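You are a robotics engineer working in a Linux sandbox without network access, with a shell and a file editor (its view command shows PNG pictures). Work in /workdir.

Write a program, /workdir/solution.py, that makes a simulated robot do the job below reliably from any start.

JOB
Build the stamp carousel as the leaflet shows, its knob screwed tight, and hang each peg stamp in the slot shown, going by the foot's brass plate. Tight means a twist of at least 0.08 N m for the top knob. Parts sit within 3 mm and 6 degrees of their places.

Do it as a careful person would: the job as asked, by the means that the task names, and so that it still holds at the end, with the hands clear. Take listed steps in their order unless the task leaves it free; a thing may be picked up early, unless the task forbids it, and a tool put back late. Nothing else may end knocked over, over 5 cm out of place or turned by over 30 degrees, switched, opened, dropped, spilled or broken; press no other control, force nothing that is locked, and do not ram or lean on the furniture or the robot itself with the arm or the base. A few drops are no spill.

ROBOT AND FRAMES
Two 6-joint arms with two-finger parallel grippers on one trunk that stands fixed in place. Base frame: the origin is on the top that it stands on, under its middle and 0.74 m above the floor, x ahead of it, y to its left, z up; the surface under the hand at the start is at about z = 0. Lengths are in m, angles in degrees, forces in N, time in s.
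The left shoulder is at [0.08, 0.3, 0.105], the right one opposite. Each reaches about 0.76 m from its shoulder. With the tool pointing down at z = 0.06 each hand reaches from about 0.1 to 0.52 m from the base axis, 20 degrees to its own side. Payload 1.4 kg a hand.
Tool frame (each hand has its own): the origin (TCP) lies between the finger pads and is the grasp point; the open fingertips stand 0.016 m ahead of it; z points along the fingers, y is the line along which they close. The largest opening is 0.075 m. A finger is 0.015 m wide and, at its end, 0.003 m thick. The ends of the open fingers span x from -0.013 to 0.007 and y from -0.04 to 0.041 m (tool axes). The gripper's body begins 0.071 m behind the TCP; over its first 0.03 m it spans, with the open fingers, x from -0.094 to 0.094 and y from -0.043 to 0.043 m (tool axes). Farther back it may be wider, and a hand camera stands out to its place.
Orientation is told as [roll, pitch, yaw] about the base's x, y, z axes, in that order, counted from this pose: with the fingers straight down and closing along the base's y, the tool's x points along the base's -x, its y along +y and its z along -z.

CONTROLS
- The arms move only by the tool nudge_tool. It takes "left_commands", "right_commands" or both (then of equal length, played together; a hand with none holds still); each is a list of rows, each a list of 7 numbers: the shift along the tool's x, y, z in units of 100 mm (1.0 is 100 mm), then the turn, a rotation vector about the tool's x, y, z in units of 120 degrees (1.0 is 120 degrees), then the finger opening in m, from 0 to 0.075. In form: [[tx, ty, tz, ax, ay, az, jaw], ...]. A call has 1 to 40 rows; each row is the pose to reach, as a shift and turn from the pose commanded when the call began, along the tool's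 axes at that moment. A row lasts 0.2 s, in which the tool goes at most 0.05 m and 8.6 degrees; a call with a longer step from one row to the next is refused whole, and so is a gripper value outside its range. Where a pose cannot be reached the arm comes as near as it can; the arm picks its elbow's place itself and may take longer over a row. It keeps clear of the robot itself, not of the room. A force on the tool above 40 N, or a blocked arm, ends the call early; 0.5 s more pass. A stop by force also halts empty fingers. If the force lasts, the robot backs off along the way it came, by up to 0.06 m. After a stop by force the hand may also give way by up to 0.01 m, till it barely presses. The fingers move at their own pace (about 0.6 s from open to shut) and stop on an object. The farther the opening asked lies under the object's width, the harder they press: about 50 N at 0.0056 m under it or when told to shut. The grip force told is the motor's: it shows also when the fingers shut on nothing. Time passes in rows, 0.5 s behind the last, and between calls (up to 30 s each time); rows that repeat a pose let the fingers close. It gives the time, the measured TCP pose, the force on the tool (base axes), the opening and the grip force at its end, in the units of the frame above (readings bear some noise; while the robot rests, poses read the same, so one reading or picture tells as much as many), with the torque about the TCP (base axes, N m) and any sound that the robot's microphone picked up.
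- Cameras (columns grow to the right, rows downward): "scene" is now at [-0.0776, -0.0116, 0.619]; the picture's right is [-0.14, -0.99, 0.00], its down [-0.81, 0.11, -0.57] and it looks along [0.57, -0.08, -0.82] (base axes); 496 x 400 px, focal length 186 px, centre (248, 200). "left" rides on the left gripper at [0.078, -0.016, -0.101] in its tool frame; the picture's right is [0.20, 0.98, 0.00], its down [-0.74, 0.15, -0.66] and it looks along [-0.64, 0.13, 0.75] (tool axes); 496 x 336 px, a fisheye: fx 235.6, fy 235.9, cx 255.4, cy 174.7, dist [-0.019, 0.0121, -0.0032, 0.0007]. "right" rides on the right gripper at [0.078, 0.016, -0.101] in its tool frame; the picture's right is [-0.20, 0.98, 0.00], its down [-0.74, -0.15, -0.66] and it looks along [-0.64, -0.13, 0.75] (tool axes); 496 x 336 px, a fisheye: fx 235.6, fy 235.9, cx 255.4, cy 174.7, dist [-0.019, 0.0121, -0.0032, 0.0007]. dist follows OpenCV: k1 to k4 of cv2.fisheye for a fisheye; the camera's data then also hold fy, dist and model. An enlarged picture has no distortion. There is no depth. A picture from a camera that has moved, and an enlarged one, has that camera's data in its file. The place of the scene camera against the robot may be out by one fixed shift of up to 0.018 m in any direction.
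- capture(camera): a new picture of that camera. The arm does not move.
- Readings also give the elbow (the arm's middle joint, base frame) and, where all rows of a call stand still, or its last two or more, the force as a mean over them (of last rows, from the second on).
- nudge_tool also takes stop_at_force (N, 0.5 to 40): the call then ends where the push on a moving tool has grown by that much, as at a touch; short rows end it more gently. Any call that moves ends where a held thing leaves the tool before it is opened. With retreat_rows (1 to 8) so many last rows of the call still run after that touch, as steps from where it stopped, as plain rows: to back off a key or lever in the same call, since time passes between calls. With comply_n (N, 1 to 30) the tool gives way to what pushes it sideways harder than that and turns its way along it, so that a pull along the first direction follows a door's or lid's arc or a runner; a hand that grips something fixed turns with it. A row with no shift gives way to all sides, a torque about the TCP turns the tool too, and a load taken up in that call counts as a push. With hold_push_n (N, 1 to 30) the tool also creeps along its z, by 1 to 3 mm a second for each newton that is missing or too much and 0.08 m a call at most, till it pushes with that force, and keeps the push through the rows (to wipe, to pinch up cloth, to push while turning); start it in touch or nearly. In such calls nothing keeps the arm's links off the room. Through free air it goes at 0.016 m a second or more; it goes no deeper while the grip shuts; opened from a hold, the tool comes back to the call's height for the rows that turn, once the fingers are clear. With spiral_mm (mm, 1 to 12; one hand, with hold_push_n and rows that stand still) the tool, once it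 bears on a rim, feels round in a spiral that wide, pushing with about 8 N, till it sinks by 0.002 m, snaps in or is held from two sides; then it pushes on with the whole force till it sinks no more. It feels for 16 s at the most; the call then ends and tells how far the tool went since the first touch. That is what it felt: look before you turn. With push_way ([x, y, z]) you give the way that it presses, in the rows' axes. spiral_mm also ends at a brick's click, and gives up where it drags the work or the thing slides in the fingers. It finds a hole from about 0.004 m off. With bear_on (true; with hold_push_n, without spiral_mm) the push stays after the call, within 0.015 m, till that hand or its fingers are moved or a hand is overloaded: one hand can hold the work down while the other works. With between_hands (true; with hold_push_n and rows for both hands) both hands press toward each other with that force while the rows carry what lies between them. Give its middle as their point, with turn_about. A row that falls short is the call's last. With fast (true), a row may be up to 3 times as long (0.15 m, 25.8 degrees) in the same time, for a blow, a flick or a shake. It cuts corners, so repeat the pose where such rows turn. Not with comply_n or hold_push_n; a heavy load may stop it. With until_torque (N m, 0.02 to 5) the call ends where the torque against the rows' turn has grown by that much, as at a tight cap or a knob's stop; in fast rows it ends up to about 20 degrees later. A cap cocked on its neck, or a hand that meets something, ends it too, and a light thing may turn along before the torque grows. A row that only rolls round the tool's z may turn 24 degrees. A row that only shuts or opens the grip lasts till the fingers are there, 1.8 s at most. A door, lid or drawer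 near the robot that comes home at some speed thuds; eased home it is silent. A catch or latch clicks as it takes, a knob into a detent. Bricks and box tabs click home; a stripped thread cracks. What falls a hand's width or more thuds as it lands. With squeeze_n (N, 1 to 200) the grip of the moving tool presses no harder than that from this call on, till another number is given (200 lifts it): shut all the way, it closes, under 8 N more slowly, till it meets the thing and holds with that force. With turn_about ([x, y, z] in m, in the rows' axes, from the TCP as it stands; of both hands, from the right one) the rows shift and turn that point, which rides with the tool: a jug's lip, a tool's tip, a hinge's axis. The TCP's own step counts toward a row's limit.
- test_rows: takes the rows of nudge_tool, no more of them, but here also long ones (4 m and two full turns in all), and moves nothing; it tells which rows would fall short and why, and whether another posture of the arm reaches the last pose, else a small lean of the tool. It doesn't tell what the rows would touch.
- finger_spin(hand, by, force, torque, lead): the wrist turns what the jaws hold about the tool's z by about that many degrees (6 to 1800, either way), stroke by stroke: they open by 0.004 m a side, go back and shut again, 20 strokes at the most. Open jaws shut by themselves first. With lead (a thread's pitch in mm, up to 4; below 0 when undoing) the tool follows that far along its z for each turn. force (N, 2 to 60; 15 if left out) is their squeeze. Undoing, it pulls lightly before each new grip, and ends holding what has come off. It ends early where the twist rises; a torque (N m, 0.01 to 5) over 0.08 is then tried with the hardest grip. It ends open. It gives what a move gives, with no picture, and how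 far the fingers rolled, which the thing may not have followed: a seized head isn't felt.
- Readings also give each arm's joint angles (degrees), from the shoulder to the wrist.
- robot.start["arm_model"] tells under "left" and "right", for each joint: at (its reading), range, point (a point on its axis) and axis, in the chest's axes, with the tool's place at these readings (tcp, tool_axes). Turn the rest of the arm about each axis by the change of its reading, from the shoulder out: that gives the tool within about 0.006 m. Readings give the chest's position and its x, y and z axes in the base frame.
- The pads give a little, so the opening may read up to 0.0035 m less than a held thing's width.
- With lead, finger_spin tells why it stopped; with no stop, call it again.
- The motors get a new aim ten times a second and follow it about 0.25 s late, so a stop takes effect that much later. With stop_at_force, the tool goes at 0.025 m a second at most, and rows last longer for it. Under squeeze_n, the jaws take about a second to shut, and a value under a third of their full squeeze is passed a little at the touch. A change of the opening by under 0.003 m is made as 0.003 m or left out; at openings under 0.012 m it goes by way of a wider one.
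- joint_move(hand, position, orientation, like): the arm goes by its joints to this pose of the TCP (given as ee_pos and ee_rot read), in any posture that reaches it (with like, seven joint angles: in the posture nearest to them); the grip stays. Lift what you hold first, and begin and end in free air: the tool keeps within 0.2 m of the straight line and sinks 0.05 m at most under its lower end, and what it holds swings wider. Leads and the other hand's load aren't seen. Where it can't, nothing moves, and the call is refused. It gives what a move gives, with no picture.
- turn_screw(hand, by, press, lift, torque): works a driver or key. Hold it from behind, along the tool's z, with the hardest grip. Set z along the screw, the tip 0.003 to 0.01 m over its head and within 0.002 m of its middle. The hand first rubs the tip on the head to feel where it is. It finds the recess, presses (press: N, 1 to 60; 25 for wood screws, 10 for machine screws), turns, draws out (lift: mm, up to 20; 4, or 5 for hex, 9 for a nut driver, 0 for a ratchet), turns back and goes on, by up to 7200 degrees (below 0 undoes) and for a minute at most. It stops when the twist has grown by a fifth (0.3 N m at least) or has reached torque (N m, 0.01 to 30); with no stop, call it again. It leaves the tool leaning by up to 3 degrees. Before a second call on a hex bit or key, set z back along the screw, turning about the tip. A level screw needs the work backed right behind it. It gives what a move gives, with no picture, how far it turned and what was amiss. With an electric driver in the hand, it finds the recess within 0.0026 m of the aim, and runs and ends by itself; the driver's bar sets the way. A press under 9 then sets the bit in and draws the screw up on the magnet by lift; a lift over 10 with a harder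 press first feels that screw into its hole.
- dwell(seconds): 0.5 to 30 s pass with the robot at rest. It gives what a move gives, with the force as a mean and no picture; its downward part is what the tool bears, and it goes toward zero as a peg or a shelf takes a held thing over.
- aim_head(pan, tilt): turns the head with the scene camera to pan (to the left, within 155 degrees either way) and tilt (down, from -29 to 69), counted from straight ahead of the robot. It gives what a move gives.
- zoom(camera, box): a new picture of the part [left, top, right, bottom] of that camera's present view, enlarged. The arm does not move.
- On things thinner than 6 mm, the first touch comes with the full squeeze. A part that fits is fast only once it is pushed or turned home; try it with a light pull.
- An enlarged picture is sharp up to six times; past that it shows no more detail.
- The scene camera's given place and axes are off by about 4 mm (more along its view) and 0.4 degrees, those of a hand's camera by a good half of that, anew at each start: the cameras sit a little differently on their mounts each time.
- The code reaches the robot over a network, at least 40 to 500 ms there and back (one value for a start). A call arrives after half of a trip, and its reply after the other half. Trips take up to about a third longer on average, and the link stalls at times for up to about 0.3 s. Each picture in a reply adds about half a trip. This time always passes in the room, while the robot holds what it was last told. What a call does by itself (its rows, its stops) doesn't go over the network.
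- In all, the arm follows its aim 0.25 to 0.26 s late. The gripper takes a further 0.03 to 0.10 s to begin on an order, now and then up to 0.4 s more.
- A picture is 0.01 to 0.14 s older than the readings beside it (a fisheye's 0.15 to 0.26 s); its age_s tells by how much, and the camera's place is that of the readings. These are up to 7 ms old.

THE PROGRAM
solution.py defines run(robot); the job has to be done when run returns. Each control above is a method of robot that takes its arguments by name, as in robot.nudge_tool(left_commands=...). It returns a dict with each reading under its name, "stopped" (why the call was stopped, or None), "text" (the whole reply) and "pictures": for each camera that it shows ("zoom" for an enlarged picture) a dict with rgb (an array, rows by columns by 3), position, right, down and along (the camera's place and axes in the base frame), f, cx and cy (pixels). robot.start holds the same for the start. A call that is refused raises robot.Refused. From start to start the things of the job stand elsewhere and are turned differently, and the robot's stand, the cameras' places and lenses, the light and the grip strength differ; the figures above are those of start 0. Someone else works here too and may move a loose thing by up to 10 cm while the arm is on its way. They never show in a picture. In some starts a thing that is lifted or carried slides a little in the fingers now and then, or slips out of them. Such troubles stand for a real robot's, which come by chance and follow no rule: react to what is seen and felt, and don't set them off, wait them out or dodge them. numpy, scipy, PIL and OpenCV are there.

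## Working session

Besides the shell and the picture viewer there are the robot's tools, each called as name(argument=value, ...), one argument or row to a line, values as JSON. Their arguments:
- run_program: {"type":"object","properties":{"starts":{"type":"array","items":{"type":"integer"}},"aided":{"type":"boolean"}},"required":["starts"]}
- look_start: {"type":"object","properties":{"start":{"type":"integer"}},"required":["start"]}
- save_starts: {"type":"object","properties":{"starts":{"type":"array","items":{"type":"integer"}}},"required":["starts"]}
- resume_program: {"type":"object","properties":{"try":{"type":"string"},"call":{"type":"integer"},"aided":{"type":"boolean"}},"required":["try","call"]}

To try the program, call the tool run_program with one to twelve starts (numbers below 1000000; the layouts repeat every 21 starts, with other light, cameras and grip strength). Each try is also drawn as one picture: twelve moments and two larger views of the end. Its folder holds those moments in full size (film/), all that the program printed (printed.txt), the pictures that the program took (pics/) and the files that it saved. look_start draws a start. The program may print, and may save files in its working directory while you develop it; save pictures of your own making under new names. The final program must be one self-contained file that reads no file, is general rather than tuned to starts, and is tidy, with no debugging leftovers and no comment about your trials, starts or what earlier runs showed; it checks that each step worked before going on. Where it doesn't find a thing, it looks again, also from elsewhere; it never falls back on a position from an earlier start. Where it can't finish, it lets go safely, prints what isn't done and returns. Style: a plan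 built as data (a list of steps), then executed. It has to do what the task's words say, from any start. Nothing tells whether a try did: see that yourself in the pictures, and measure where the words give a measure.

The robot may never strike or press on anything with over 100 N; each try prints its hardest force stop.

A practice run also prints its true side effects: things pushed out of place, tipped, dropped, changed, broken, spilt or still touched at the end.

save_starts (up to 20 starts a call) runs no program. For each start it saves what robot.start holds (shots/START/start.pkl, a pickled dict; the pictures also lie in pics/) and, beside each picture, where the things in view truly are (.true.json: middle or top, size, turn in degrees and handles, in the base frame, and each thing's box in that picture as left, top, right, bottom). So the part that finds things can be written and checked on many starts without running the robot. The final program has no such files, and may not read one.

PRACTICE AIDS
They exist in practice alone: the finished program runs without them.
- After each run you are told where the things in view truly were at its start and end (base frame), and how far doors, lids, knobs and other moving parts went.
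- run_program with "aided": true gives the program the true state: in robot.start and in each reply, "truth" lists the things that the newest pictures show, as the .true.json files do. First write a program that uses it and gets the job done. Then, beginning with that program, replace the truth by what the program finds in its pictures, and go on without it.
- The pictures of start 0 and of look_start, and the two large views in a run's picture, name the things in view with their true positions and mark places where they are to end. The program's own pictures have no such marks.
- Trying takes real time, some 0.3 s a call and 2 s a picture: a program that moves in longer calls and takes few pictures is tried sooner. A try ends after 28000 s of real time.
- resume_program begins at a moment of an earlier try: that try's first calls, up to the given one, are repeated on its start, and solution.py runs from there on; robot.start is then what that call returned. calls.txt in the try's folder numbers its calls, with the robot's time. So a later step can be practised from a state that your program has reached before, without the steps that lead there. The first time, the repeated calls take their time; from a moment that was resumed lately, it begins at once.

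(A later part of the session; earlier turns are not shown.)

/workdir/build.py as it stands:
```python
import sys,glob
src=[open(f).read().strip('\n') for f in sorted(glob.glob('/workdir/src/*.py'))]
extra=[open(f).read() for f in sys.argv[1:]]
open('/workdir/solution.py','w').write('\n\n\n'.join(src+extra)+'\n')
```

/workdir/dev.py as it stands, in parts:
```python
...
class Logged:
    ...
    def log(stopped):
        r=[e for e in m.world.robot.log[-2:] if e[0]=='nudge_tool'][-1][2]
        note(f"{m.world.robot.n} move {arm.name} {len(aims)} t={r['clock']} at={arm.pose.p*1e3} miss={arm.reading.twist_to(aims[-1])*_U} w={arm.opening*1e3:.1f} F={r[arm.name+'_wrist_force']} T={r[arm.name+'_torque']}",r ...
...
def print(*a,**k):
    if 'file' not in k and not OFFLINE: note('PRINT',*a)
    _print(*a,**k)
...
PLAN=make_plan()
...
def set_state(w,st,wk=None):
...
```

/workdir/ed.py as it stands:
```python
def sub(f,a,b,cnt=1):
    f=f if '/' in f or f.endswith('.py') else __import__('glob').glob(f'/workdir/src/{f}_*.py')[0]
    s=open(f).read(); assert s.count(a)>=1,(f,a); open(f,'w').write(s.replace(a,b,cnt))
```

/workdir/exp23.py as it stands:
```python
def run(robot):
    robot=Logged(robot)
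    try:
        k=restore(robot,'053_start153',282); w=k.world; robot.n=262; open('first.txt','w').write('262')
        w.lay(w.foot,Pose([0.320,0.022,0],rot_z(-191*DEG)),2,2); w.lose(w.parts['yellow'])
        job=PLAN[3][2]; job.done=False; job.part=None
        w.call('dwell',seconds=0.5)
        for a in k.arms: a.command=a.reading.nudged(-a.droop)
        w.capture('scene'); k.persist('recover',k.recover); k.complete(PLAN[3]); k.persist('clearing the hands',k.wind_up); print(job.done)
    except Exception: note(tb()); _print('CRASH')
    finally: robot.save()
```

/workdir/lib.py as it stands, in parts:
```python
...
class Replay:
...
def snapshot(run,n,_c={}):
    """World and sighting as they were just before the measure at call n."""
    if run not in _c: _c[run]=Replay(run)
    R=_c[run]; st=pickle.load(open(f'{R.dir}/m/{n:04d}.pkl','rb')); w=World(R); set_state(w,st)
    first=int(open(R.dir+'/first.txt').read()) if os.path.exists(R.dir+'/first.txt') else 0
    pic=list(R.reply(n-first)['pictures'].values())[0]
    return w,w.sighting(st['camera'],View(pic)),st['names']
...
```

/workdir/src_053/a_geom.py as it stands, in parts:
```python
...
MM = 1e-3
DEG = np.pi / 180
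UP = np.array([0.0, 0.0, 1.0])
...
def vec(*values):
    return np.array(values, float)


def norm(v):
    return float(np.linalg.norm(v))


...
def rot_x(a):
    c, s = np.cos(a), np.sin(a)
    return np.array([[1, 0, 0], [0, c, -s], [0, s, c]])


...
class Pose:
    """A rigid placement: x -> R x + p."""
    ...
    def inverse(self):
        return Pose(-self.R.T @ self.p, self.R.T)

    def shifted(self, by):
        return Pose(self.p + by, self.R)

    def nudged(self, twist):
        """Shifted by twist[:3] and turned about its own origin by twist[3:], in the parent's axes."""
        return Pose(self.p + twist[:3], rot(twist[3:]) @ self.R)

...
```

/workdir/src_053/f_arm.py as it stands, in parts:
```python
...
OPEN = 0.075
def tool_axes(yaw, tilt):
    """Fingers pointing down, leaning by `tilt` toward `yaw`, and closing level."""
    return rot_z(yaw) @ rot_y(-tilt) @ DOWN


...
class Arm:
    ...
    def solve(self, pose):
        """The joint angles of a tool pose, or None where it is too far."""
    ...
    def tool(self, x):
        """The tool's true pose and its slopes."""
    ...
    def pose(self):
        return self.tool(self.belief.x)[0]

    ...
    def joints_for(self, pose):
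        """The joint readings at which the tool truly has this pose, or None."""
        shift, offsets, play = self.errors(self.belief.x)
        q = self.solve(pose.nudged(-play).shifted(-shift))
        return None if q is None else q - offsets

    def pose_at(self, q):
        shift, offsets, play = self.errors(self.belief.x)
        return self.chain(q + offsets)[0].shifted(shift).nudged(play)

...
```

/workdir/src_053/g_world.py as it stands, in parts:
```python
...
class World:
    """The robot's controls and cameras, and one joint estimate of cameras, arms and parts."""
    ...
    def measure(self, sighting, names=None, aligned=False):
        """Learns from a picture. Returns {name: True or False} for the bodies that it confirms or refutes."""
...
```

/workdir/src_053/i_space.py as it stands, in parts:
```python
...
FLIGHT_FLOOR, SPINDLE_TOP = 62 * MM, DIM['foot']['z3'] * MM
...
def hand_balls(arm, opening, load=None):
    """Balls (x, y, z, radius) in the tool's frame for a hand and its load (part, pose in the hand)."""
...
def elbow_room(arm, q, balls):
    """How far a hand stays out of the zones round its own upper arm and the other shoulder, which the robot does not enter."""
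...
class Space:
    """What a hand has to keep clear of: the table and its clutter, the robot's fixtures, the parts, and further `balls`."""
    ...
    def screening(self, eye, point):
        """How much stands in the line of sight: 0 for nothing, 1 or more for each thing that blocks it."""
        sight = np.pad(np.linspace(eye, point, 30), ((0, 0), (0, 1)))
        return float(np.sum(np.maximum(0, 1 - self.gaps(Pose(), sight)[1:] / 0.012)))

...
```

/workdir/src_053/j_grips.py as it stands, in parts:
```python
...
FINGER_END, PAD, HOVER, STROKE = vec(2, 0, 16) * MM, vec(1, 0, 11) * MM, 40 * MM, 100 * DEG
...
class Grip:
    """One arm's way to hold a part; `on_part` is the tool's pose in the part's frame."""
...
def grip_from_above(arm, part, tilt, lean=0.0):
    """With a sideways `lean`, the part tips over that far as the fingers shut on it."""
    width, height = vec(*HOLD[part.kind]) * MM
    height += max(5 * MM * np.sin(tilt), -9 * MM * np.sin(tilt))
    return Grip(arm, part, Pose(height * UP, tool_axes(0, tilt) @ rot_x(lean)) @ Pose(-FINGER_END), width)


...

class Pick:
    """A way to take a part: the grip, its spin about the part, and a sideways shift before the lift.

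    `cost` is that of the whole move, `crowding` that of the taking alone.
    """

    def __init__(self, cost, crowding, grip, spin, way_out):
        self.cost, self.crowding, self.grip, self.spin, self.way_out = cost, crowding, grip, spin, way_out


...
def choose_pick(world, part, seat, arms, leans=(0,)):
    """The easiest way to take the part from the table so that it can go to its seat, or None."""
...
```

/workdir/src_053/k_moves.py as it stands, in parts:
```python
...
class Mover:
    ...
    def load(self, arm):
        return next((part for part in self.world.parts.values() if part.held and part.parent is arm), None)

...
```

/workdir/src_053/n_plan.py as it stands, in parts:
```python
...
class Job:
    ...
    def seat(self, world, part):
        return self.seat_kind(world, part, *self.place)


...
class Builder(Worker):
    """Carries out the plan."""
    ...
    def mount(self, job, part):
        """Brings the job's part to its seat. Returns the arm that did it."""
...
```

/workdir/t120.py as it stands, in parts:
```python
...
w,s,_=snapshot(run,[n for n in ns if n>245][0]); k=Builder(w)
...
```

```bash
cd /workdir; for s in 153 165; do sed -n 10,22p runs/053_start$s/dev.txt | cut -c1-150; echo; done; grep -v " see " runs/054_start153/dev.txt | cut -c1-190 | sed -n 1,75p
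```

```text
15 move left 15 t=29.2 at=[360.7  89.4 209.8] miss=[-0.8  0.4  0.3  0.1 -0.   0. ] w=75.0 F=[-0.2, 0.5, -1.2] T=[0.01, -0.03, -0.04]  
16 see left full n=65 low= dtool=[-0.1 -0.1 -0.1 -0.   0.  -0. ]
16 see left full n=153 low= dtool=[-0.8 -1.7 -1.3  0.1  0.2 -0.3]
17 move left 7 t=31.7 at=[230.8  20.4 190.7] miss=[-0.4 -0.1 -0.7 -0.1 -0.  -0.2] w=75.0 F=[-1.4, -0.4, 0.1] T=[0.0, -0.03, 0.0]  
18 see left full n=65 low= dtool=[-0.1 -0.   0.  -0.  -0.   0. ]
18 see left full n=224 low=foot:0.09/57! dtool=[-0.1  0.6 -1.2  0.3  0.  -0.1]
19 move left 13 t=35.9 at=[209.6 120.1 181.6] miss=[ 0.6 -0.3 -0.8  0.2 -0.   0. ] w=75.0 F=[0.0, -1.2, 0.0] T=[0.01, 0.0, -0.01]  
20 see left full n=63 low= dtool=[ 0. -0.  0. -0. -0. -0.]
20 see left full n=239 low=foot:0.06/42! dtool=[ 0.6  0.9 -1.4  0.2 -0.1  0.1]
21 move left 15 t=40.6 at=[221.  359.6 249.6] miss=[-1.3 -0.1  1.2 -0.1  0.2 -0. ] w=75.0 F=[0.9, -1.2, 0.3] T=[0.01, -0.03, -0.04]  
22 move right 10 t=43.2 at=[ 239.1 -218.3  191. ] miss=[ 0.9 -1.7 -1.  -0.1 -0.2  0. ] w=75.0 F=[-0.4, -0.7, -0.5] T=[0.0, -0.02, -0.04]  
23 see right full n=67 low= dtool=[0. 0. 0. 0. 0. 0.]
23 see right full n=214 low=foot:0.00/23! dtool=[ 3.4 -3.8 -1.7 -2.7 -2.4  5.1]

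15 move left 15 t=30.0 at=[359.4  91.4 209.5] miss=[ 0.4 -1.4  0.5 -0.1 -0.1  0.4] w=74.9 F=[1.5, -0.5, -0.3] T=[0.02, 0.05, -0.01]  
16 see left full n=64 low= dtool=[-0.   0.  -0.1  0.   0.  -0.1]
16 see left full n=124 low= dtool=[-0.5 -2.3 -2.   0.2  0.1 -0.3]
17 move left 7 t=32.5 at=[230.5  20.5 191.6] miss=[-0.4 -0.  -1.3 -0.1 -0.  -0.1] w=74.9 F=[-0.4, -1.2, 0.4] T=[0.01, -0.01, -0.02]  
18 see left full n=66 low= dtool=[ 0. -0.  0.  0. -0. -0.]
18 see left full n=201 low=foot:0.07/54! dtool=[-0.8 -0.2 -2.   0.5 -0.  -0.3]
19 move left 13 t=36.7 at=[210.4 120.5 179.8] miss=[-0.2 -0.4  1.4 -0.2  0.1 -0.3] w=74.9 F=[0.8, -0.5, 1.0] T=[0.06, 0.0, 0.02]  
20 see left full n=64 low= dtool=[ 0. -0. -0. -0. -0. -0.]
20 see left full n=217 low=foot:0.05/39! dtool=[ 1.3  1.5 -1.9  0.4 -0.1  0.2]
21 move left 15 t=41.4 at=[219.8 359.7 251.1] miss=[-0.4 -0.4 -0.  -0.1  0.1  0.1] w=74.9 F=[0.0, 0.6, 0.8] T=[0.02, 0.02, 0.03]  
22 move right 10 t=44.0 at=[ 239.8 -219.   190.4] miss=[ 0.2 -1.  -0.4 -0.3  0.1  0. ] w=74.9 F=[-0.9, -0.3, 0.3] T=[0.03, -0.01, 0.04]  
23 see right full n=66 low= dtool=[0. 0. 0. 0. 0. 0.]
23 see right full n=235 low=foot:0.08/25! dtool=[ 6.7 -1.5 -2.4 -1.3  0.5  0.4]

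  rank yellow 0.97@[137.4 290.8  26.1][0. 0. 1.]
  rank sleeve1 0.95@[500.2   2.   18. ][0. 0. 1.] 0.81@[508.1   2.   10.3][-1.  0.  0.] 0.80@[508.1   2.   10.3][ 1. -0.  0.]
find scene zoom yellow:0.95@[137.4 290.8   0. ][0. 0. 1.] sleeve1:0.93@[500.2   2.    0. ][0. 0. 1.]
END recover calls 6 real 10 cpu 8
CHECKPOINT 271 recover
272 move right 27 t=442.9 at=[154.5 210.2  98.1] miss=[-3.2  1.8  2.9  0.1 -0.3  0.3] w=74.6 F=[-0.5, -0.3, 0.0] T=[-0.02, -0.01, -0.02]  
  rank yellow 0.50@[135.2 307.7  26.1][0. 0. 1.]
===== yellow left tilt -26 spin 10 cost 18.9/13.2 at [135.2 307.7   0. ] out [0. 0. 0.]
275 move right 27 t=450.3 at=[ 215.9 -358.7  255.5] miss=[ 3.9 -0.6 -3.5  0.1  0.  -0. ] w=74.6 F=[-0.7, 0.4, -1.3] T=[-0.01, -0.03, -0.02]  
276 move left 10 t=452.9 at=[138.2 301.9  89.7] miss=[ 1.1 -0.6  0.7  0.3  0.1  0.2] w=34.8 F=[0.3, 1.1, -0.1] T=[0.02, 0.0, -0.04]  
278 move left 7 t=455.1 at=[140.2 288.4  66.8] miss=[ 0.3  0.1 -0.5  0.3 -0.1  0.2] w=34.8 F=[-1.2, -0.4, 0.8] T=[0.01, -0.02, 0.01]  
280 move left 5 t=456.8 at=[141.6 287.9  49. ] miss=[-1.   0.6  1.3 -0.1 -0.2 -0. ] w=34.8 F=[0.3, 0.1, 0.0] T=[-0.03, 0.01, 0.02]  
281 move left 3 t=458.0 at=[140.6 288.6  49.7] miss=[ 0.1 -0.   0.6 -0.   0.2 -0. ] w=34.8 F=[0.1, -0.4, 0.5] T=[0.0, 0.02, -0.01]  
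282 move left 3 t=459.8 at=[140.5 288.5  49.8] miss=[ 0.  -0.2  0.2  0.1  0.2 -0.1] w=22.2 F=[0.2, 0.5, 0.7] T=[-0.02, 0.0, -0.02]  
PRINT the large yellow stamp: yellow is not in the fingers
283 move left 3 t=461.2 at=[140.5 288.5  49.8] miss=[ 0.  -0.2  0.2  0.1  0.2 -0.1] w=32.1 F=[-0.1, -0.8, 0.1] T=[-0.02, -0.01, 0.01]  
284 move left 7 t=463.2 at=[141.7 289.2  90.1] miss=[ 0.8 -0.9  0.2 -0.  -0.  -0.1] w=32.1 F=[0.4, -0.7, 1.1] T=[0.0, 0.0, 0.02]  
285 move left 9 t=465.6 at=[218.9 360.  251. ] miss=[ 1.2 -0.1 -1.1 -0.  -0.2 -0.5] w=32.1 F=[-0.3, 0.4, -1.2] T=[-0.01, -0.04, 0.02]  
  rank yellow 0.96@[137.5 291.2  26.1][0. 0. 1.]
find scene zoom yellow:0.94@[137.5 291.2   0. ][0. 0. 1.]
===== yellow left tilt -26 spin 0 cost 14.3/9.2 at [137.5 291.2   0. ] out [0. 0. 0.]
292 move left 10 t=471.6 at=[141.8 284.3  91.6] miss=[-1.2 -0.1 -1.2  0.   0.3  0.3] w=35.2 F=[0.2, 1.1, 0.1] T=[-0.01, -0.01, 0.01]  
294 move left 6 t=473.6 at=[140.1 285.3  65.7] miss=[ 0.6 -0.   0.5  0.  -0.1  0.3] w=35.2 F=[-0.6, -0.2, 0.9] T=[0.01, -0.01, 0.02]  
PRINT the large yellow stamp: yellow is not under the hand
296 move left 6 t=475.7 at=[143.2 284.4  88.5] miss=[-0.6  0.1  1.7 -0.1 -0.1 -0.2] w=35.2 F=[-0.2, 0.6, 0.1] T=[0.04, 0.0, -0.01]  
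297 move left 10 t=478.3 at=[219.7 361.1 251. ] miss=[ 0.2 -0.4 -1.3 -0.2 -0.1 -0.6] w=35.2 F=[0.0, -0.6, 0.5] T=[0.02, 0.03, 0.04]  
  rank yellow 0.96@[137.6 291.3  26.1][0. 0. 1.]
find scene zoom yellow:0.94@[137.6 291.3   0. ][0. 0. 1.]
===== yellow left tilt 27 spin 0 cost 19.1/17.0 at [137.6 291.3   0. ] out [0. 0. 0.]
304 move left 10 t=484.2 at=[138.1 283.7  90.1] miss=[-0.1  0.6  0.5  0.1  0.1  0.6] w=35.2 F=[-0.1, 0.4, 0.0] T=[-0.02, 0.01, -0.02]  
306 move left 6 t=486.5 at=[136.9 285.3  65.9] miss=[ 0.9 -1.   0.3  0.1  0.2  0.1] w=35.2 F=[-0.2, 0.9, 0.9] T=[0.0, 0.01, 0.0]  
PRINT the large yellow stamp: yellow is not under the hand
308 move left 6 t=488.6 at=[140.1 283.4  89.2] miss=[-0.2  0.5  1.1  0.1  0.1  0.2] w=35.2 F=[-1.0, 1.1, -0.9] T=[-0.02, -0.01, -0.03]  
309 move left 10 t=491.2 at=[220.3 361.5 249.6] miss=[-0.6 -1.2 -0.3 -0.2 -0.  -0.3] w=35.2 F=[0.4, -0.8, 0.4] T=[0.03, 0.01, 0.04]  
  rank yellow 0.96@[137.5 291.2  26.1][0. 0. 1.]
find scene zoom yellow:0.94@[137.5 291.2   0. ][0. 0. 1.]
===== yellow left tilt -26 spin 0 cost 23.6/18.5 at [137.5 291.2   0. ] out [0. 0. 0.]
316 move left 10 t=497.0 at=[140.9 284.   90.1] miss=[-0.3  0.2  0.2  0.2 -0.   0. ] w=35.2 F=[0.0, -0.2, 0.7] T=[0.0, -0.01, 0.0]  
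318 move left 6 t=499.1 at=[140.7 284.4  66.5] miss=[-0.   0.5 -0.3 -0.1 -0.2 -0.2] w=35.2 F=[0.4, -0.3, 0.7] T=[-0.02, -0.01, 0.03]  
320 move left 4 t=500.7 at=[140.5 284.4  50.8] miss=[ 0.2  0.3 -0.4 -0.1 -0.1  0.2] w=35.2 F=[-0.1, -0.2, 0.5] T=[0.04, 0.02, -0.02]  
321 move left 3 t=502.7 at=[140.4 284.8  51. ] miss=[ 0.2 -0.2 -0.4 -0.1 -0.1  0.1] w=22.2 F=[0.4, -0.5, 4.1] T=[-0.09, -0.04, 0.04]  
PRINT the large yellow stamp: yellow is not in the fingers
322 move left 3 t=504.1 at=[140.  285.1  50.9] miss=[ 0.5 -0.4 -0.3 -0.2 -0.1  0.2] w=32.1 F=[-0.8, -0.1, 0.3] T=[0.01, 0.03, 0.01]  
323 move left 7 t=506.0 at=[142.8 284.   88.7] miss=[-0.1  0.5  1.9  0.2 -0.1 -0.1] w=32.1 F=[1.0, 0.7, 0.2] T=[-0.02, 0.01, -0.03]  
324 move left 10 t=508.6 at=[217.3 361.6 251.1] miss=[ 2.6 -1.  -0.8 -0.2 -0.1 -0. ] w=32.1 F=[-0.2, 0.0, 0.4] T=[0.0, 0.01, 0.0]  
  rank yellow 0.97@[137.5 291.3  26.1][0. 0. 1.]
find scene zoom yellow:0.95@[137.5 291.3   0. ][0. 0. 1.]
===== yellow left tilt 27 spin 0 cost 28.7/26.5 at [137.5 291.3   0. ] out [0. 0. 0.]
331 move left 10 t=515.1 at=[139.4 283.7  89.5] miss=[-1.4  0.6  1.2  0.2  0.4  0.1] w=35.2 F=[1.0, 1.0, 0.8] T=[-0.01, 0.0, 0.0]  
333 move left 6 t=517.4 at=[138.1 285.3  66.8] miss=[-0.3 -1.  -0.5  0.2  0.1 -0. ] w=35.2 F=[-0.2, -1.1, 1.0] T=[-0.03, 0.03, 0.02]  
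PRINT the large yellow stamp: yellow is not under the hand
335 move left 6 t=519.5 at=[139.6 284.   89.9] miss=[0.3 0.2 0.5 0.1 0.  0.2] w=35.2 F=[-1.1, 0.0, -0.7] T=[0.01, 0.0, 0.01]  
336 move left 10 t=522.1 at=[219.8 360.  250.2] miss=[-0.1  0.2 -0.8 -0.5 -0.2 -0. ] w=35.2 F=[0.4, -0.4, 0.1] T=[0.0, -0.01, 0.01]  
  rank yellow 0.97@[137.5 291.3  26.1][0. 0. 1.]
find scene zoom yellow:0.95@[137.5 291.3   0. ][0. 0. 1.]
===== yellow left tilt -26 spin 0 cost 32.9/27.8 at [137.5 291.3   0. ] out [0. 0. 0.]
343 move left 10 t=528.5 at=[141.8 283.2  90.8] miss=[-1.4  1.1 -0.5  0.1  0.1  0.1] w=35.2 F=[0.9, 1.1, 0.5] T=[0.01, -0.03, -0.02]  
345 move left 6 t=530.6 at=[139.5 284.3  65.5] miss=[ 1.1  0.5  0.6 -0.1 -0.  -0.1] w=35.2 F=[-0.7, 0.0, 0.5] T=[0.01, 0.01, -0.02]  
347 move left 4 t=532.2 at=[139.5 284.7  51.6] miss=[ 1.2 -0.1 -1.2  0.   0.1 -0.2] w=35.2 F=[-0.7, 0.8, 0.2] T=[0.0, 0.01, -0.02]  
348 move left 3 t=533.4 at=[140.  284.9  50.8] miss=[ 0.7 -0.4 -0.4 -0.  -0.1 -0.2] w=35.2 F=[-0.1, 0.5, 0.5] T=[0.01, 0.0, 0.02]  
349 move left 3 t=535.2 at=[140.1 285.6  50.7] miss=[ 0.3 -0.6 -0.1 -0.1 -0.2  0.5] w=22.2 F=[1.3, -0.8, 2.3] T=[-0.05, -0.01, 0.0]  
PRINT the large yellow stamp: yellow is not in the fingers
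350 move left 3 t=536.6 at=[140.  285.5  50.4] miss=[ 0.4 -0.5  0.1 -0.4 -0.3  0.2] w=32.3 F=[-0.3, 0.9, 0.9] T=[0.04, 0.02, 0.0]  
351 move left 7 t=538.6 at=[141.8 283.8  89.8] miss=[ 0.7  0.5  0.7  0.1 -0.1  0.1] w=32.3 F=[0.6, 0.6, 0.0] T=[0.0, -0.02, -0.01]  
352 move left 10 t=541.2 at=[222.4 362.3 250.2] miss=[-2.4 -2.  -0.1 -0.1 -0.1 -0.2] w=32.3 F=[-0.1, -0.7, 0.6] T=[-0.04, 0.02, -0.01]  
  rank yellow 0.97@[137.6 291.3  26.1][0. 0. 1.]
find scene zoom yellow:0.95@[137.6 291.3   0. ][0. 0. 1.]
===== yellow left tilt 27 spin 0 cost 37.9/35.8 at [137.6 291.3   0. ] out [0. 0. 0.]
359 move left 10 t=547.8 at=[138.4 284.2  91.4] miss=[-0.3  0.  -0.7  0.3  0.2  0.3] w=35.2 F=[0.7, 0.1, 0.1] T=[-0.02, 0.05, -0.02]  
361 move left 6 t=550.1 at=[137.7 284.3  65.9] miss=[ 0.2  0.1  0.3 -0.1  0.1  0.1] w=35.2 F=[-0.5, 0.3, 1.1] T=[0.01, -0.03, -0.01]  
PRINT the large yellow stamp: yellow is not under the hand
363 move left 6 t=552.2 at=[139.1 283.7  89. ] miss=[ 0.8  0.3  1.4 -0.1  0.1  0.2] w=35.2 F=[0.4, -0.2, 0.0] T=[-0.02, 0.01, -0.04]  
364 move left 10 t=555.0 at=[220.5 360.4 250.7] miss=[-0.8 -0.1 -1.2 -0.3 -0.3 -0.2] w=35.2 F=[-0.1, -0.7, -1.2] T=[0.02, 0.01, 0.02]  
  rank yellow 0.97@[137.6 291.3  26.1][0. 0. 1.]
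find scene zoom yellow:0.95@[137.6 291.3   0. ][0. 0. 1.]
```

```bash
cd /workdir && cat > t121.py <<'EOF'
from lib import *
for run in ('053_start153','053_start165'):
    R=Replay(run); w,s,_=snapshot(run,16); w.measure(s); arm=w.arms['left']; space=Space(w); balls=hand_balls(arm,OPEN)
    name,kw,r,_=R.log[16]; c=arm.command; print(run,name,'foot',w.pose(w.foot).p*1e3)
    for row_ in kw['left_commands']:
        v=np.array(row_); cmd=c.nudged(np.r_[c.R@v[:3]*0.1,c.R@v[3:6]*120*DEG]); pose=arm.pose_at(arm.solve(cmd.nudged(arm.droop)))
        P=pose(balls[:,:3]); top=w.pose(w.foot)(SPINDLE_TOP*UP)
        print('  tcp',pose.p*1e3,'lowest %.0f'%((P[:,2]-balls[:,3]).min()*1e3),'to spindle top %.0f'%((np.linalg.norm(P-top,axis=1)-balls[:,3]).min()*1e3))
EOF
python3 t121.py; grep -v "move right" runs/054_start153/dev.txt | cut -c1-200 | awk '/=====/{n++} n>=12' | sed -n 1,60p
```

```text
053_start153 nudge_tool foot [322.8   19.13   0.  ]
  tcp [336.32  69.48 205.21] lowest 188 to spindle top 47
  tcp [311.53  53.5  201.8 ] lowest 184 to spindle top 40
  tcp [285.39  39.87 198.14] lowest 181 to spindle top 51
  tcp [258.15  28.65 194.21] lowest 177 to spindle top 73
  tcp [230.  20. 190.] lowest 173 to spindle top 88
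  tcp [230.  20. 190.] lowest 173 to spindle top 88
  tcp [230.  20. 190.] lowest 173 to spindle top 88
053_start165 nudge_tool foot [320.45  15.71   0.  ]
  tcp [335.52  70.72 204.2 ] lowest 187 to spindle top 47
  tcp [310.95  54.5  200.92] lowest 183 to spindle top 38
  tcp [285.02  40.58 197.46] lowest 180 to spindle top 48
  tcp [257.97  29.03 193.82] lowest 176 to spindle top 69
  tcp [230.  20. 190.] lowest 173 to spindle top 88
  tcp [230.  20. 190.] lowest 173 to spindle top 88
  tcp [230.  20. 190.] lowest 173 to spindle top 88
===== yellow left tilt 27 spin 0 cost 60.8/58.7 at [137.6 291.2   0. ] out [0. 0. 0.]
422 move left 10 t=617.8 at=[139.1 283.3  91. ] miss=[-1.1  0.9 -0.5  0.1  0.   0.3] w=35.2 F=[0.5, -0.1, 0.5] T=[0.02, -0.02, 0.01]  
423 see left full n=67 low=yellow:0.43/30 dtool=[ 0.6 -0.1  0.8 -0.3 -0.3  0.2]
424 move left 6 t=620.1 at=[137.9 284.4  66.9] miss=[-0.  -0.2 -0.6  0.   0.1 -0. ] w=35.2 F=[0.4, 0.0, 0.2] T=[0.0, -0.02, 0.03]  
425 see left zoom n=6 low=yellow:0.04/128! dtool=[0. 0. 0. 0. 0. 0.]
PRINT the large yellow stamp: yellow is not under the hand
FAILED the large yellow stamp calls 154 real 146 cpu 39
CHECKPOINT 426 the large yellow stamp
427 move left 12 t=624.5 at=[218.4 361.3 251. ] miss=[ 1.2 -1.2 -1.5 -0.5  0.3 -0.4] w=35.2 F=[-0.3, -0.3, -1.0] T=[-0.01, 0.0, 0.0]  
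428 see scene zoom n=435 low=
END the inspection calls 2 real 2 cpu 0
CHECKPOINT 429 the inspection
PRINT the large yellow stamp: a part is not found
435 see scene zoom n=660 low=
  rank yellow 0.97@[137.5 291.2  26.1][0. 0. 1.]
find scene zoom yellow:0.95@[137.5 291.2   0. ][0. 0. 1.]
===== yellow left tilt -26 spin 0 cost 10.8/5.7 at [137.5 291.2   0. ] out [0. 0. 0.]
436 move left 10 t=631.7 at=[142.3 283.3  90.1] miss=[-1.8  0.9  0.3  0.5  0.1  0.4] w=35.2 F=[-0.2, 0.5, 0.7] T=[-0.01, -0.01, -0.03]  
437 see left full n=71 low= dtool=[ 0.  -1.   0.2 -0.4 -0.4  0.3]
438 move left 6 t=633.7 at=[139.9 284.1  66.9] miss=[ 0.6  0.4 -0.7 -0.1 -0.2  0.1] w=35.2 F=[0.2, -0.9, -0.2] T=[0.01, -0.02, 0.03]  
439 see left zoom n=57 low=yellow:0.52/111 dtool=[-0.1  0.1 -0.7  0.1 -0.2 -0. ]
440 move left 4 t=635.4 at=[140.5 284.1  50.4] miss=[ 0.2  0.3 -0.  -0.3 -0.1 -0.1] w=35.2 F=[0.0, -0.7, 0.5] T=[0.0, 0.01, 0.01]  
441 move left 3 t=637.4 at=[140.1 285.1  50.9] miss=[ 0.5 -0.7 -0.5 -0.2 -0.3  0.2] w=21.8 F=[0.0, -1.0, 2.3] T=[-0.02, -0.01, -0.01]  
442 move left 6 t=639.7 at=[139.4 285.   90.8] miss=[0.8 0.4 0.3 0.1 0.1 0.2] w=18.7 F=[0.3, 0.3, 0.2] T=[-0.02, 0.0, 0.04]  
443 move left 12 t=642.7 at=[361.9 224.6 114.3] miss=[ 0.1 -2.4  0.5 -0.1 -0.1  0.2] w=18.7 F=[-1.6, 0.2, -0.2] T=[0.01, 0.0, -0.03]  
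444 see left full n=44 low= dtool=[ 1.1  0.1  1.5 -0.2 -0.4  0.1] held yellow 1.00/22 off=[ 2.2  2.   1.1 -2.4  1.1 -0.1] onfoot=[   3.2 -206.6   62.3] lean=[-2.5  0.6]
445 see left zoom n=116 low= dtool=[0.  0.  0.1 0.  0.  0. ] held yellow 1.00/82 off=[ 1.9  2.4  1.8 -3.2  1.1 -0.1] onfoot=[   3.4 -207.    61.5] lean=[-3.1  1.1]
446 move left 7 t=645.1 at=[362.8 223.8  63.9] miss=[-1.  -0.9 -0.3 -0.3 -0.3 -0.1] w=18.7 F=[0.4, 0.5, 1.0] T=[-0.01, -0.03, -0.01]  
447 move left 5 t=646.7 at=[362.7 223.5  53.9] miss=[-0.5 -0.5 -1.6  0.   0.1 -0.2] w=18.7 F=[0.7, 1.0, 3.6] T=[0.04, 0.01, -0.03]  
448 move left 3 t=648.1 at=[362.2 223.3  52.5] miss=[ 0.2 -0.1  0.4  0.1  0.1 -0.1] w=28.8 F=[-0.3, 0.7, -0.1] T=[0.03, 0.0, -0.04]  
449 move left 7 t=650.1 at=[362.6 222.6  91. ] miss=[-0.6  0.7  1.2  0.1 -0.1 -0. ] w=28.8 F=[-0.2, -0.1, 0.0] T=[0.02, -0.02, -0.01]  
450 see left full n=42 low= dtool=[ 0.3 -0.2  0.9 -0.2 -0.2  0.1]
PRINT the large yellow stamp: yellow was hard to set aside
===== yellow left tilt 30 spin 300 cost 5.2/0.0 at [360.9 220.2   0. ] out [0. 0. 0.]
451 move left 11 t=653.6 at=[353.2 220.7  91.3] miss=[ 1.1  1.2  0.4  0.2 -0.1 -0.4] w=34.8 F=[1.5, 0.1, 0.7] T=[-0.03, -0.01, -0.01]  
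452 see left full n=184 low= dtool=[-0.4 -0.3  1.3 -0.1 -0.1 -0.1]
453 move left 6 t=655.6 at=[353.8 222.   68.3] miss=[ 0.7 -0.1  0.1 -0.  -0.   0.1] w=34.8 F=[-0.6, 0.3, 0.6] T=[-0.02, 0.0, 0.0]  
454 see left zoom n=176 low= dtool=[ 0.4 -0.6  0.  -0.  -0.3 -0. ]
455 move left 4 t=657.1 at=[354.  222.4  52.5] miss=[ 0.4 -0.3  0.2 -0.1  0.1 -0. ] w=34.8 F=[0.4, -0.5, -0.2] T=[-0.02, -0.01, -0.03]  
456 move left 3 t=659.1 at=[354.2 222.4  52.5] miss=[ 0.1  0.4  0.  -0.   0.1 -0. ] w=18.7 F=[0.1, 1.2, -0.7] T=[-0.03, 0.0, -0.01]  
457 move left 6 t=660.9 at=[354.  222.3  89.9] miss=[ 0.2  0.3  2.3 -0.  -0.1  0.1] w=18.7 F=[-0.2, 0.7, -0.3] T=[0.02, -0.01, 0.01]  
458 move left 21 t=665.8 at=[341.3 -73.4 117.9] miss=[-1.4  0.3  1.1 -0.3 -0.1 -0.1] w=18.7 F=[0.7, -0.7, 0.1] T=[0.03, -0.01, 0.04]  
459 see left full n=238 low= dtool=[-1.2 -0.6 -0.8  0.5 -0.1 -0.3] held yellow 1.00/28 off=[ 0.7 -0.2 -1.  -0.   0.9 -0.1] onfoot=[-37.5  92.5  65. ] lean=[-0.8  1.4]
460 see left zoom n=170 low= dtool=[-0.  0.  0.  0. -0. -0.] held yellow 0.98/104 off=[ 0.  -0.1 -0.8 -0.1  0.2  0.1] onfoot=[-37.9  93.   65.3] lean=[-0.3  0.8]
461 move left 10 t=668.9 at=[337.5 -59.1  84.7] miss=[ 0.1  0.1  0.8 -0.1 -0.1  0. ] w=18.7 F=[0.1, -0.6, -0.1] T=[-0.01, 0.01, 0.03]  
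462 see left zoom n=149 low= dtool=[ 0.4  0.4 -0.3  0.  -0.  -0.1] held yellow 0.96/35 off=[ 0.2 -0.1 -1.  -0.1  0.4 -0. ] onfoot=[-33.   79.3  32.6] lean=[-0.2 -0. ]
463 move left 3 t=670.3 at=[337.1 -58.6  84.2] miss=[ 0.1 -0.6  1.1  0.   0.1 -0.1] w=18.7 F=[1.3, -0.5, -0.3] T=[-0.02, 0.0, 0.0]  
464 move left 5 t=671.9 at=[335.4 -48.3  84.9] miss=[-0.2 -0.1  0.4 -0.   0.2 -0.2] w=18.7 F=[0.7, -0.7, 0.6] T=[0.05, 0.04, 0.05]  
465 move left 6 t=673.7 at=[333.5 -37.6  85.2] miss=[-1.   2.5 -1.9  0.8  0.1 -0.1] w=18.7 F=[-0.4, -0.1, -1.1] T=[-0.02, -0.03, 0.02]  
466 move left 4 t=675.1 at=[333.1 -38.2  80.4] miss=[ 0.4  0.6 -1.3  0.3  0.2  0.3] w=18.7 F=[0.5, 0.3, 0.6] T=[0.0, -0.01, -0.02]  
467 move left 3 t=676.5 at=[332.5 -37.8  79.2] miss=[ 0.2 -0.7  0.5  0.1  0.   0.2] w=28.6 F=[0.3, -0.1, 0.1] T=[0.01, -0.04, 0.0]  
468 move left 7 t=678.5 at=[333.5 -38.2 119.2] miss=[-0.9  0.3  0.2  0.1  0.1  0.1] w=28.6 F=[0.4, 0.5, 0.3] T=[0.02, 0.01, 0.02]  
469 see left zoom n=260 low= dtool=[ 0.5  0.3  0.1  0.2 -0.2 -0. ]
DONE the large yellow stamp off [-0.7  0.1 -0.1] [-0.8  1.4  0. ] wheel [-0.1  0.1  0.5] calls 40 real 46 cpu 5
CHECKPOINT 470 the large yellow stamp
471 move left 21 t=684.9 at=[218.3 359.1 251.6] miss=[ 1.3  0.5 -1.4 -0.1  0.  -0.3] w=28.6 F=[0.0, 0.0, -2.0] T=[0.01, 0.02, -0.01]  
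END clearing the hands calls 1 real 2 cpu 0
CHECKPOINT 472 clearing the hands
PRINT True
```

```bash
cd /workdir && grep " see left zoom" runs/054_start153/dev.txt | cut -c1-120 | head -14; python3 mont.py o.png 4 0.8 runs/054_start153/m/{0277,0279,0293,0295,0305,0307,0319,0346}.jpg
```

```text
279 see left zoom n=72 low= dtool=[-0.1  0.  -0.1 -0.1 -0.   0. ]
295 see left zoom n=55 low=yellow:0.49/112 dtool=[0. 0. 0. 0. 0. 0.]
307 see left zoom n=3 low=yellow:0.03/128! dtool=[0. 0. 0. 0. 0. 0.]
319 see left zoom n=69 low=yellow:0.63/110 dtool=[ 0.2 -0.2 -1.1  0.  -0.3 -0. ]
334 see left zoom n=0 low=yellow:0.00/128! dtool=[0. 0. 0. 0. 0. 0.]
346 see left zoom n=56 low=yellow:0.50/112 dtool=[ 0.1 -0.  -0.9  0.1 -0.2 -0. ]
362 see left zoom n=4 low=yellow:0.03/130! dtool=[0. 0. 0. 0. 0. 0.]
374 see left zoom n=57 low=yellow:0.53/109 dtool=[ 0.1 -0.  -0.9  0.1 -0.2 -0. ]
389 see left zoom n=51 low=yellow:0.45/113 dtool=[0. 0. 0. 0. 0. 0.]
401 see left zoom n=0 low=yellow:0.00/128! dtool=[0. 0. 0. 0. 0. 0.]
413 see left zoom n=54 low=yellow:0.50/109 dtool=[0. 0. 0. 0. 0. 0.]
425 see left zoom n=6 low=yellow:0.04/128! dtool=[0. 0. 0. 0. 0. 0.]
439 see left zoom n=57 low=yellow:0.52/111 dtool=[-0.1  0.1 -0.7  0.1 -0.2 -0. ]
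445 see left zoom n=116 low= dtool=[0.  0.  0.1 0.  0.  0. ] held yellow 1.00/82 off=[ 1.9  2.4  1.8 -3.2  1.1 -0.1] onf
```

View /workdir/o.png

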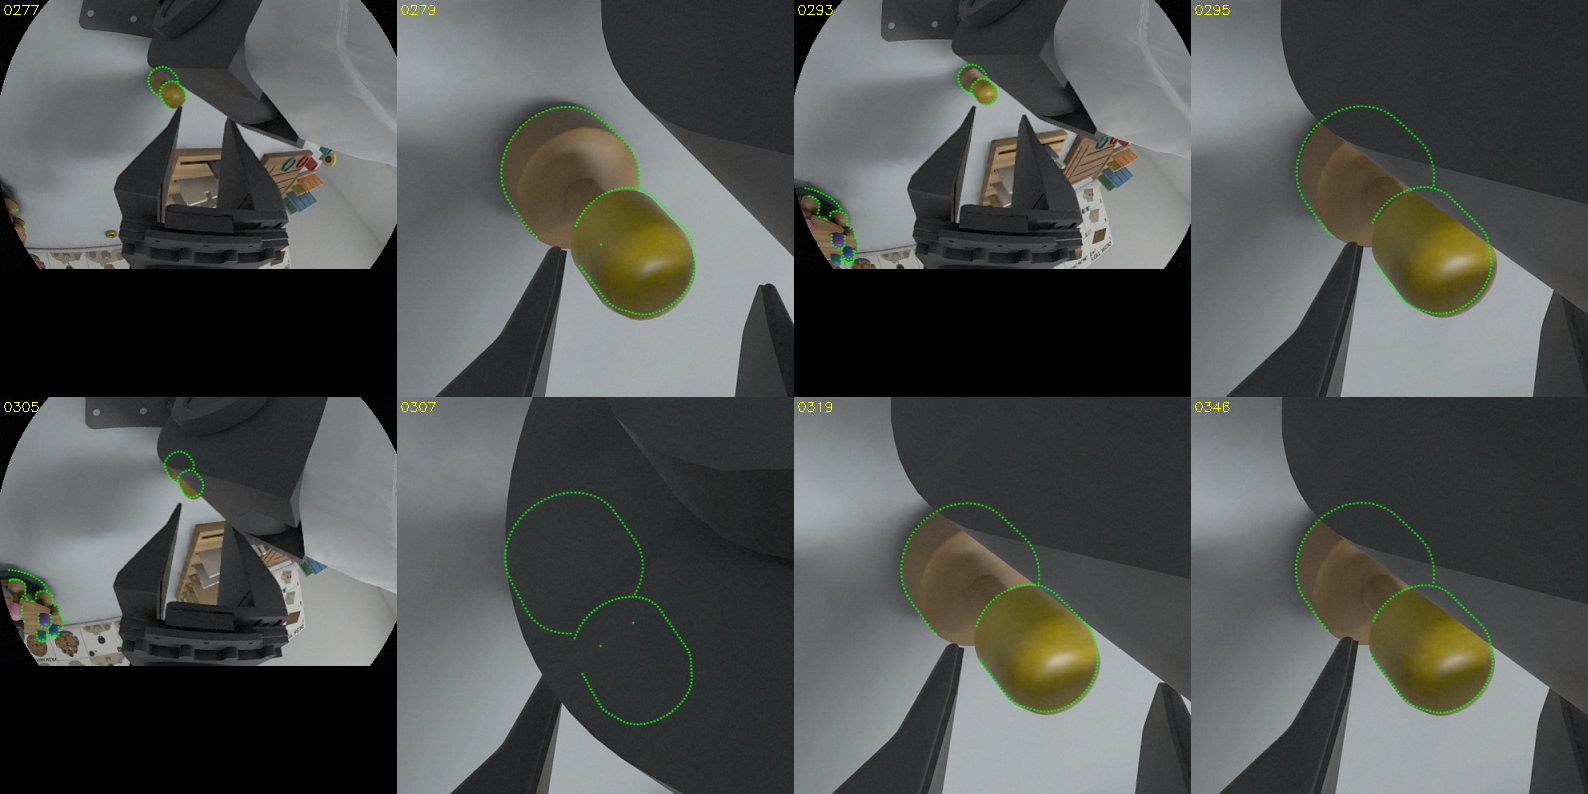

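```bash
cd /workdir && cat > t122.py <<'EOF'
from lib import *
run='054_start153'
for n in (279,295,307,319,334,346,389):
    st=pickle.load(open(f'runs/{run}/m/{n:04d}.pkl','rb')); w=World(Replay(run)) if n==279 else w; set_state(w,st); arm=w.arms['left']; part=w.parts['yellow']
    eye=arm.pose(arm.mount.p); sp=Space(w,[part]); out=[]
    for z in (0.04,0.01):
        pt=vec(0.135,0.293,z); sight=np.linspace(eye,pt,30)
        out.append('z%.0f: elbow %.0f scr %.1f'%(z*1e3,1e3*elbow_room(arm,arm.joints_for(arm.pose),np.pad(arm.pose.inverse()(sight),((0,0),(0,1)))),sp.screening(eye,pt)))
    print(n,'eye',eye*1e3,'q',arm.joints/DEG,out)
EOF
python3 t122.py; grep -n "screening" src/*.py
```

```text
279 eye [ 78.14 219.05 156.29] q [ 26.72 -14.6  135.9   79.79 108.92  36.66] ['z40: elbow -6 scr 0.2', 'z10: elbow -5 scr 0.3']
295 eye [ 67.04 227.09 154.89] q [ 32.98 -15.19 136.92  78.94 110.72  32.69] ['z40: elbow -14 scr 0.6', 'z10: elbow -14 scr 0.8']
307 eye [ 49.19 227.26 140.82] q [ 39.16 -23.94 140.22  78.91 114.45  41.23] ['z40: elbow -21 scr 1.1', 'z10: elbow -18 scr 2.0']
319 eye [ 68.07 225.6  155.64] q [ 32.94 -14.83 136.51  79.22 110.66  32.95] ['z40: elbow -14 scr 0.6', 'z10: elbow -14 scr 0.7']
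334 eye [ 50.4  227.39 141.79] q [ 38.72 -23.91 139.91  78.95 114.46  40.61] ['z40: elbow -21 scr 1.1', 'z10: elbow -19 scr 1.9']
346 eye [ 66.55 225.66 154.56] q [ 33.32 -15.16 136.87  79.12 110.56  33.13] ['z40: elbow -14 scr 0.6', 'z10: elbow -14 scr 0.8']
389 eye [ 66.66 226.68 155.73] q [ 32.92 -15.67 136.65  79.41 110.76  32.76] ['z40: elbow -15 scr 0.6', 'z10: elbow -15 scr 0.8']
src/i_space.py:116:    def screening(self, eye, point):
src/j_grips.py:115:                screening = vec(*(space.screening(tool(arm.mount.p) + 0.016 * UP, pose(grip.pivot * UP)) for tool in tools))
src/j_grips.py:116:                costs = (picks + 2 * screening)[:, None] + [seat.cost(grip, spin) for spin in seat.spins] + price
src/l_look.py:74:            cost = unease(arm, [(space, tool, hand_balls(arm, OPEN))]) + 6 * space.screening(tool(arm.mount.p), point)
```

```bash
cd /workdir && cat > p54.py <<'EOF'
from ed import sub
sub('j','''    """With a sideways `lean`, the part tips over that far as the fingers shut on it."""
''','''    """With a sideways `lean` the fingers hold the part askew at first; it turns to them as it is lifted."""
''')
sub('j',"    return Grip(arm, part, Pose(height * UP, tool_axes(0, tilt) @ rot_x(lean)) @ Pose(-FINGER_END), width)",
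"""    on_part = Pose(height * UP, tool_axes(0, tilt) @ rot_x(lean)) @ Pose(-FINGER_END)
    return Grip(arm, part, on_part, width + 6 * MM * abs(np.sin(lean)))""")
sub('j','''class Pick:
''','''def poor_sight(space, arm, tool, point):
    """The cost of what hides a point from the hand's camera: things on the table, or the arm's own shoulder."""
    q, sight = arm.joints_for(tool), np.pad(np.linspace(arm.mount.p, tool.inverse()(point), 30), ((0, 0), (0, 1)))
    behind_shoulder = 0 if q is None else max(0, -5 - elbow_room(arm, q, sight) / MM)
    return 2 * space.screening(tool(arm.mount.p), point) + (behind_shoulder / 2) ** 2


class Pick:
''')
sub('j','''                screening = vec(*(space.screening(tool(arm.mount.p) + 0.016 * UP, pose(grip.pivot * UP)) for tool in tools))
                costs = (picks + 2 * screening)[:, None]''','''                sights = [poor_sight(space, arm, tool.shifted(0.016 * UP), pose(grip.pivot * UP)) for tool in tools]
                costs = (picks + sights)[:, None]''')
EOF
python3 p54.py && timeout 300 python3 t120.py && cat > t123.py <<'EOF'
# picks chosen in ordinary layouts
from lib import *
out={}
for run in ['053_start164','053_start166','053_start163','053_start168','051_start142','053_start171']:
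    ck=sorted(int(os.path.basename(f)[2:-4]) for f in glob.glob(f'runs/{run}/ck*.pkl'))
    st=pickle.load(open(f'runs/{run}/ck{ck[4]}.pkl','rb')); w=World(Replay(run)); k=Builder(w); set_state(w,st,k)
    for job in PLAN[3]:
        part=w.parts[job.choices[0]]
        if part.loose:
            p=choose_pick(w,part,job.seat(w,part),k.arms)
            out[run,part.name]=p and (p.grip.arm.name,round(p.grip.tilt/DEG),round(p.spin/DEG),round(p.cost,1),tuple(np.round(w.pose(part).p[:2]*1e3)))
pickle.dump(out,open(sys.argv[1],'wb'))
EOF
(SRC=src_053 timeout 250 python3 t123.py r0.pkl & timeout 250 python3 t123.py r1.pkl; wait); python3 -c "
import pickle
a,b=pickle.load(open('r0.pkl','rb')),pickle.load(open('r1.pkl','rb')); print(len(a))
for k in a:
    if a[k]!=b[k]: print(k,a[k],b[k])"; python3 build.py dev.py exp23.py
```

```text
yellow 135 293 level None left cost 12 axis [-0.22  0.44 -0.87] spin 0 way 1 to [410. 220.   0.] 0 s turn 200 back 2
yellow 128 300 none
yellow 122 272 level None left cost 14 axis [-0.14  0.47 -0.87] spin 350 way 1 to [410. 220.   0.] 0 s turn 210 back 2
yellow 135 318 level None left cost 48 axis [-0.06  0.44 -0.89] spin 20 way 1 to [410. 220.   0.] 0 s turn 260 back 2
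white 135 -293 level 46 right cost 8 axis [-0.37 -0.44 -0.82] spin 0 way 2 to [ 300. -280.    0.] 0 s turn 340 back 2
white 125 -280 none
white 130 -320 level 180 right cost 12 axis [-0.49 -0.29 -0.82] spin 340 way 2 to [ 300. -280.    0.] 0 s turn 0 back 2
48
```

resume_program(
  try="052_start153",
  call=262,
)

```text
start 153: the program ran to its end; ended at 514 s after 55 calls; force stops 0; side effects: none; picture: runs/055_start153/film.png
truly, at the start (base frame, m): carousel foot middle [0.32, 0.022, 0.073], turned -101.0 degrees; brass collar middle [0.462, 0.242, 0.004], turned -169.0 degrees; spindle sleeve middle [0.436, 0.138, 0.018], turned 166.0 degrees; large slotted wheel middle [0.414, -0.198, 0.009], turned -87.0 degrees; spindle sleeve middle [0.497, 0.005, 0.018], turned 162.0 degrees; small slotted wheel middle [0.156, 0.004, 0.009], turned -77.0 degrees; brass collar middle [0.397, 0.262, 0.004], turned 173.0 degrees; large red peg stamp middle [0.253, 0.18, 0.027], turned -150.0 degrees; large orange peg stamp middle [0.389, 0.215, 0.027], turned -175.0 degrees; large yellow peg stamp middle [0.199, 0.257, 0.027], turned -151.0 degrees; large green peg stamp middle [0.346, 0.122, 0.027], turned 167.0 degrees; large teal peg stamp middle [0.196, 0.11, 0.027], turned -171.0 degrees; large blue peg stamp middle [0.332, 0.189, 0.027], turned -143.0 degrees; large purple peg stamp middle [0.145, 0.135, 0.027], turned 164.0 degrees; large pink peg stamp middle [0.286, 0.28, 0.027], turned -163.0 degrees; small white peg stamp middle [0.168, -0.197, 0.024], turned 163.0 degrees
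truly, at the end (base frame, m): carousel foot middle [0.32, 0.022, 0.073], turned -101.0 degrees; brass collar middle [0.462, 0.242, 0.004], turned -169.0 degrees; large slotted wheel middle [0.32, 0.022, 0.065], turned -100.0 degrees; spindle sleeve middle [0.497, 0.005, 0.018], turned 162.0 degrees; small slotted wheel middle [0.156, 0.004, 0.009], turned -77.0 degrees; large red peg stamp middle [0.256, 0.008, 0.053], turned -108.0 degrees; large orange peg stamp middle [0.285, -0.033, 0.053], turned 91.0 degrees; large yellow peg stamp middle [0.334, -0.042, 0.053], turned 89.0 degrees; large green peg stamp middle [0.375, -0.013, 0.053], turned -116.0 degrees; large teal peg stamp middle [0.384, 0.036, 0.053], turned -139.0 degrees; large blue peg stamp middle [0.355, 0.077, 0.053], turned -95.0 degrees; large purple peg stamp middle [0.306, 0.086, 0.053], turned 128.0 degrees; large pink peg stamp middle [0.265, 0.057, 0.053], turned 153.0 degrees; small white peg stamp middle [0.168, -0.197, 0.024], turned 163.0 degrees; small black peg stamp middle [0.262, -0.337, 0.024], turned -159.0 degrees; small grey peg stamp middle [0.271, -0.195, 0.024], turned -153.0 degrees
the large yellow stamp: the hand has met something
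the large yellow stamp: yellow was hard to set aside
True
```

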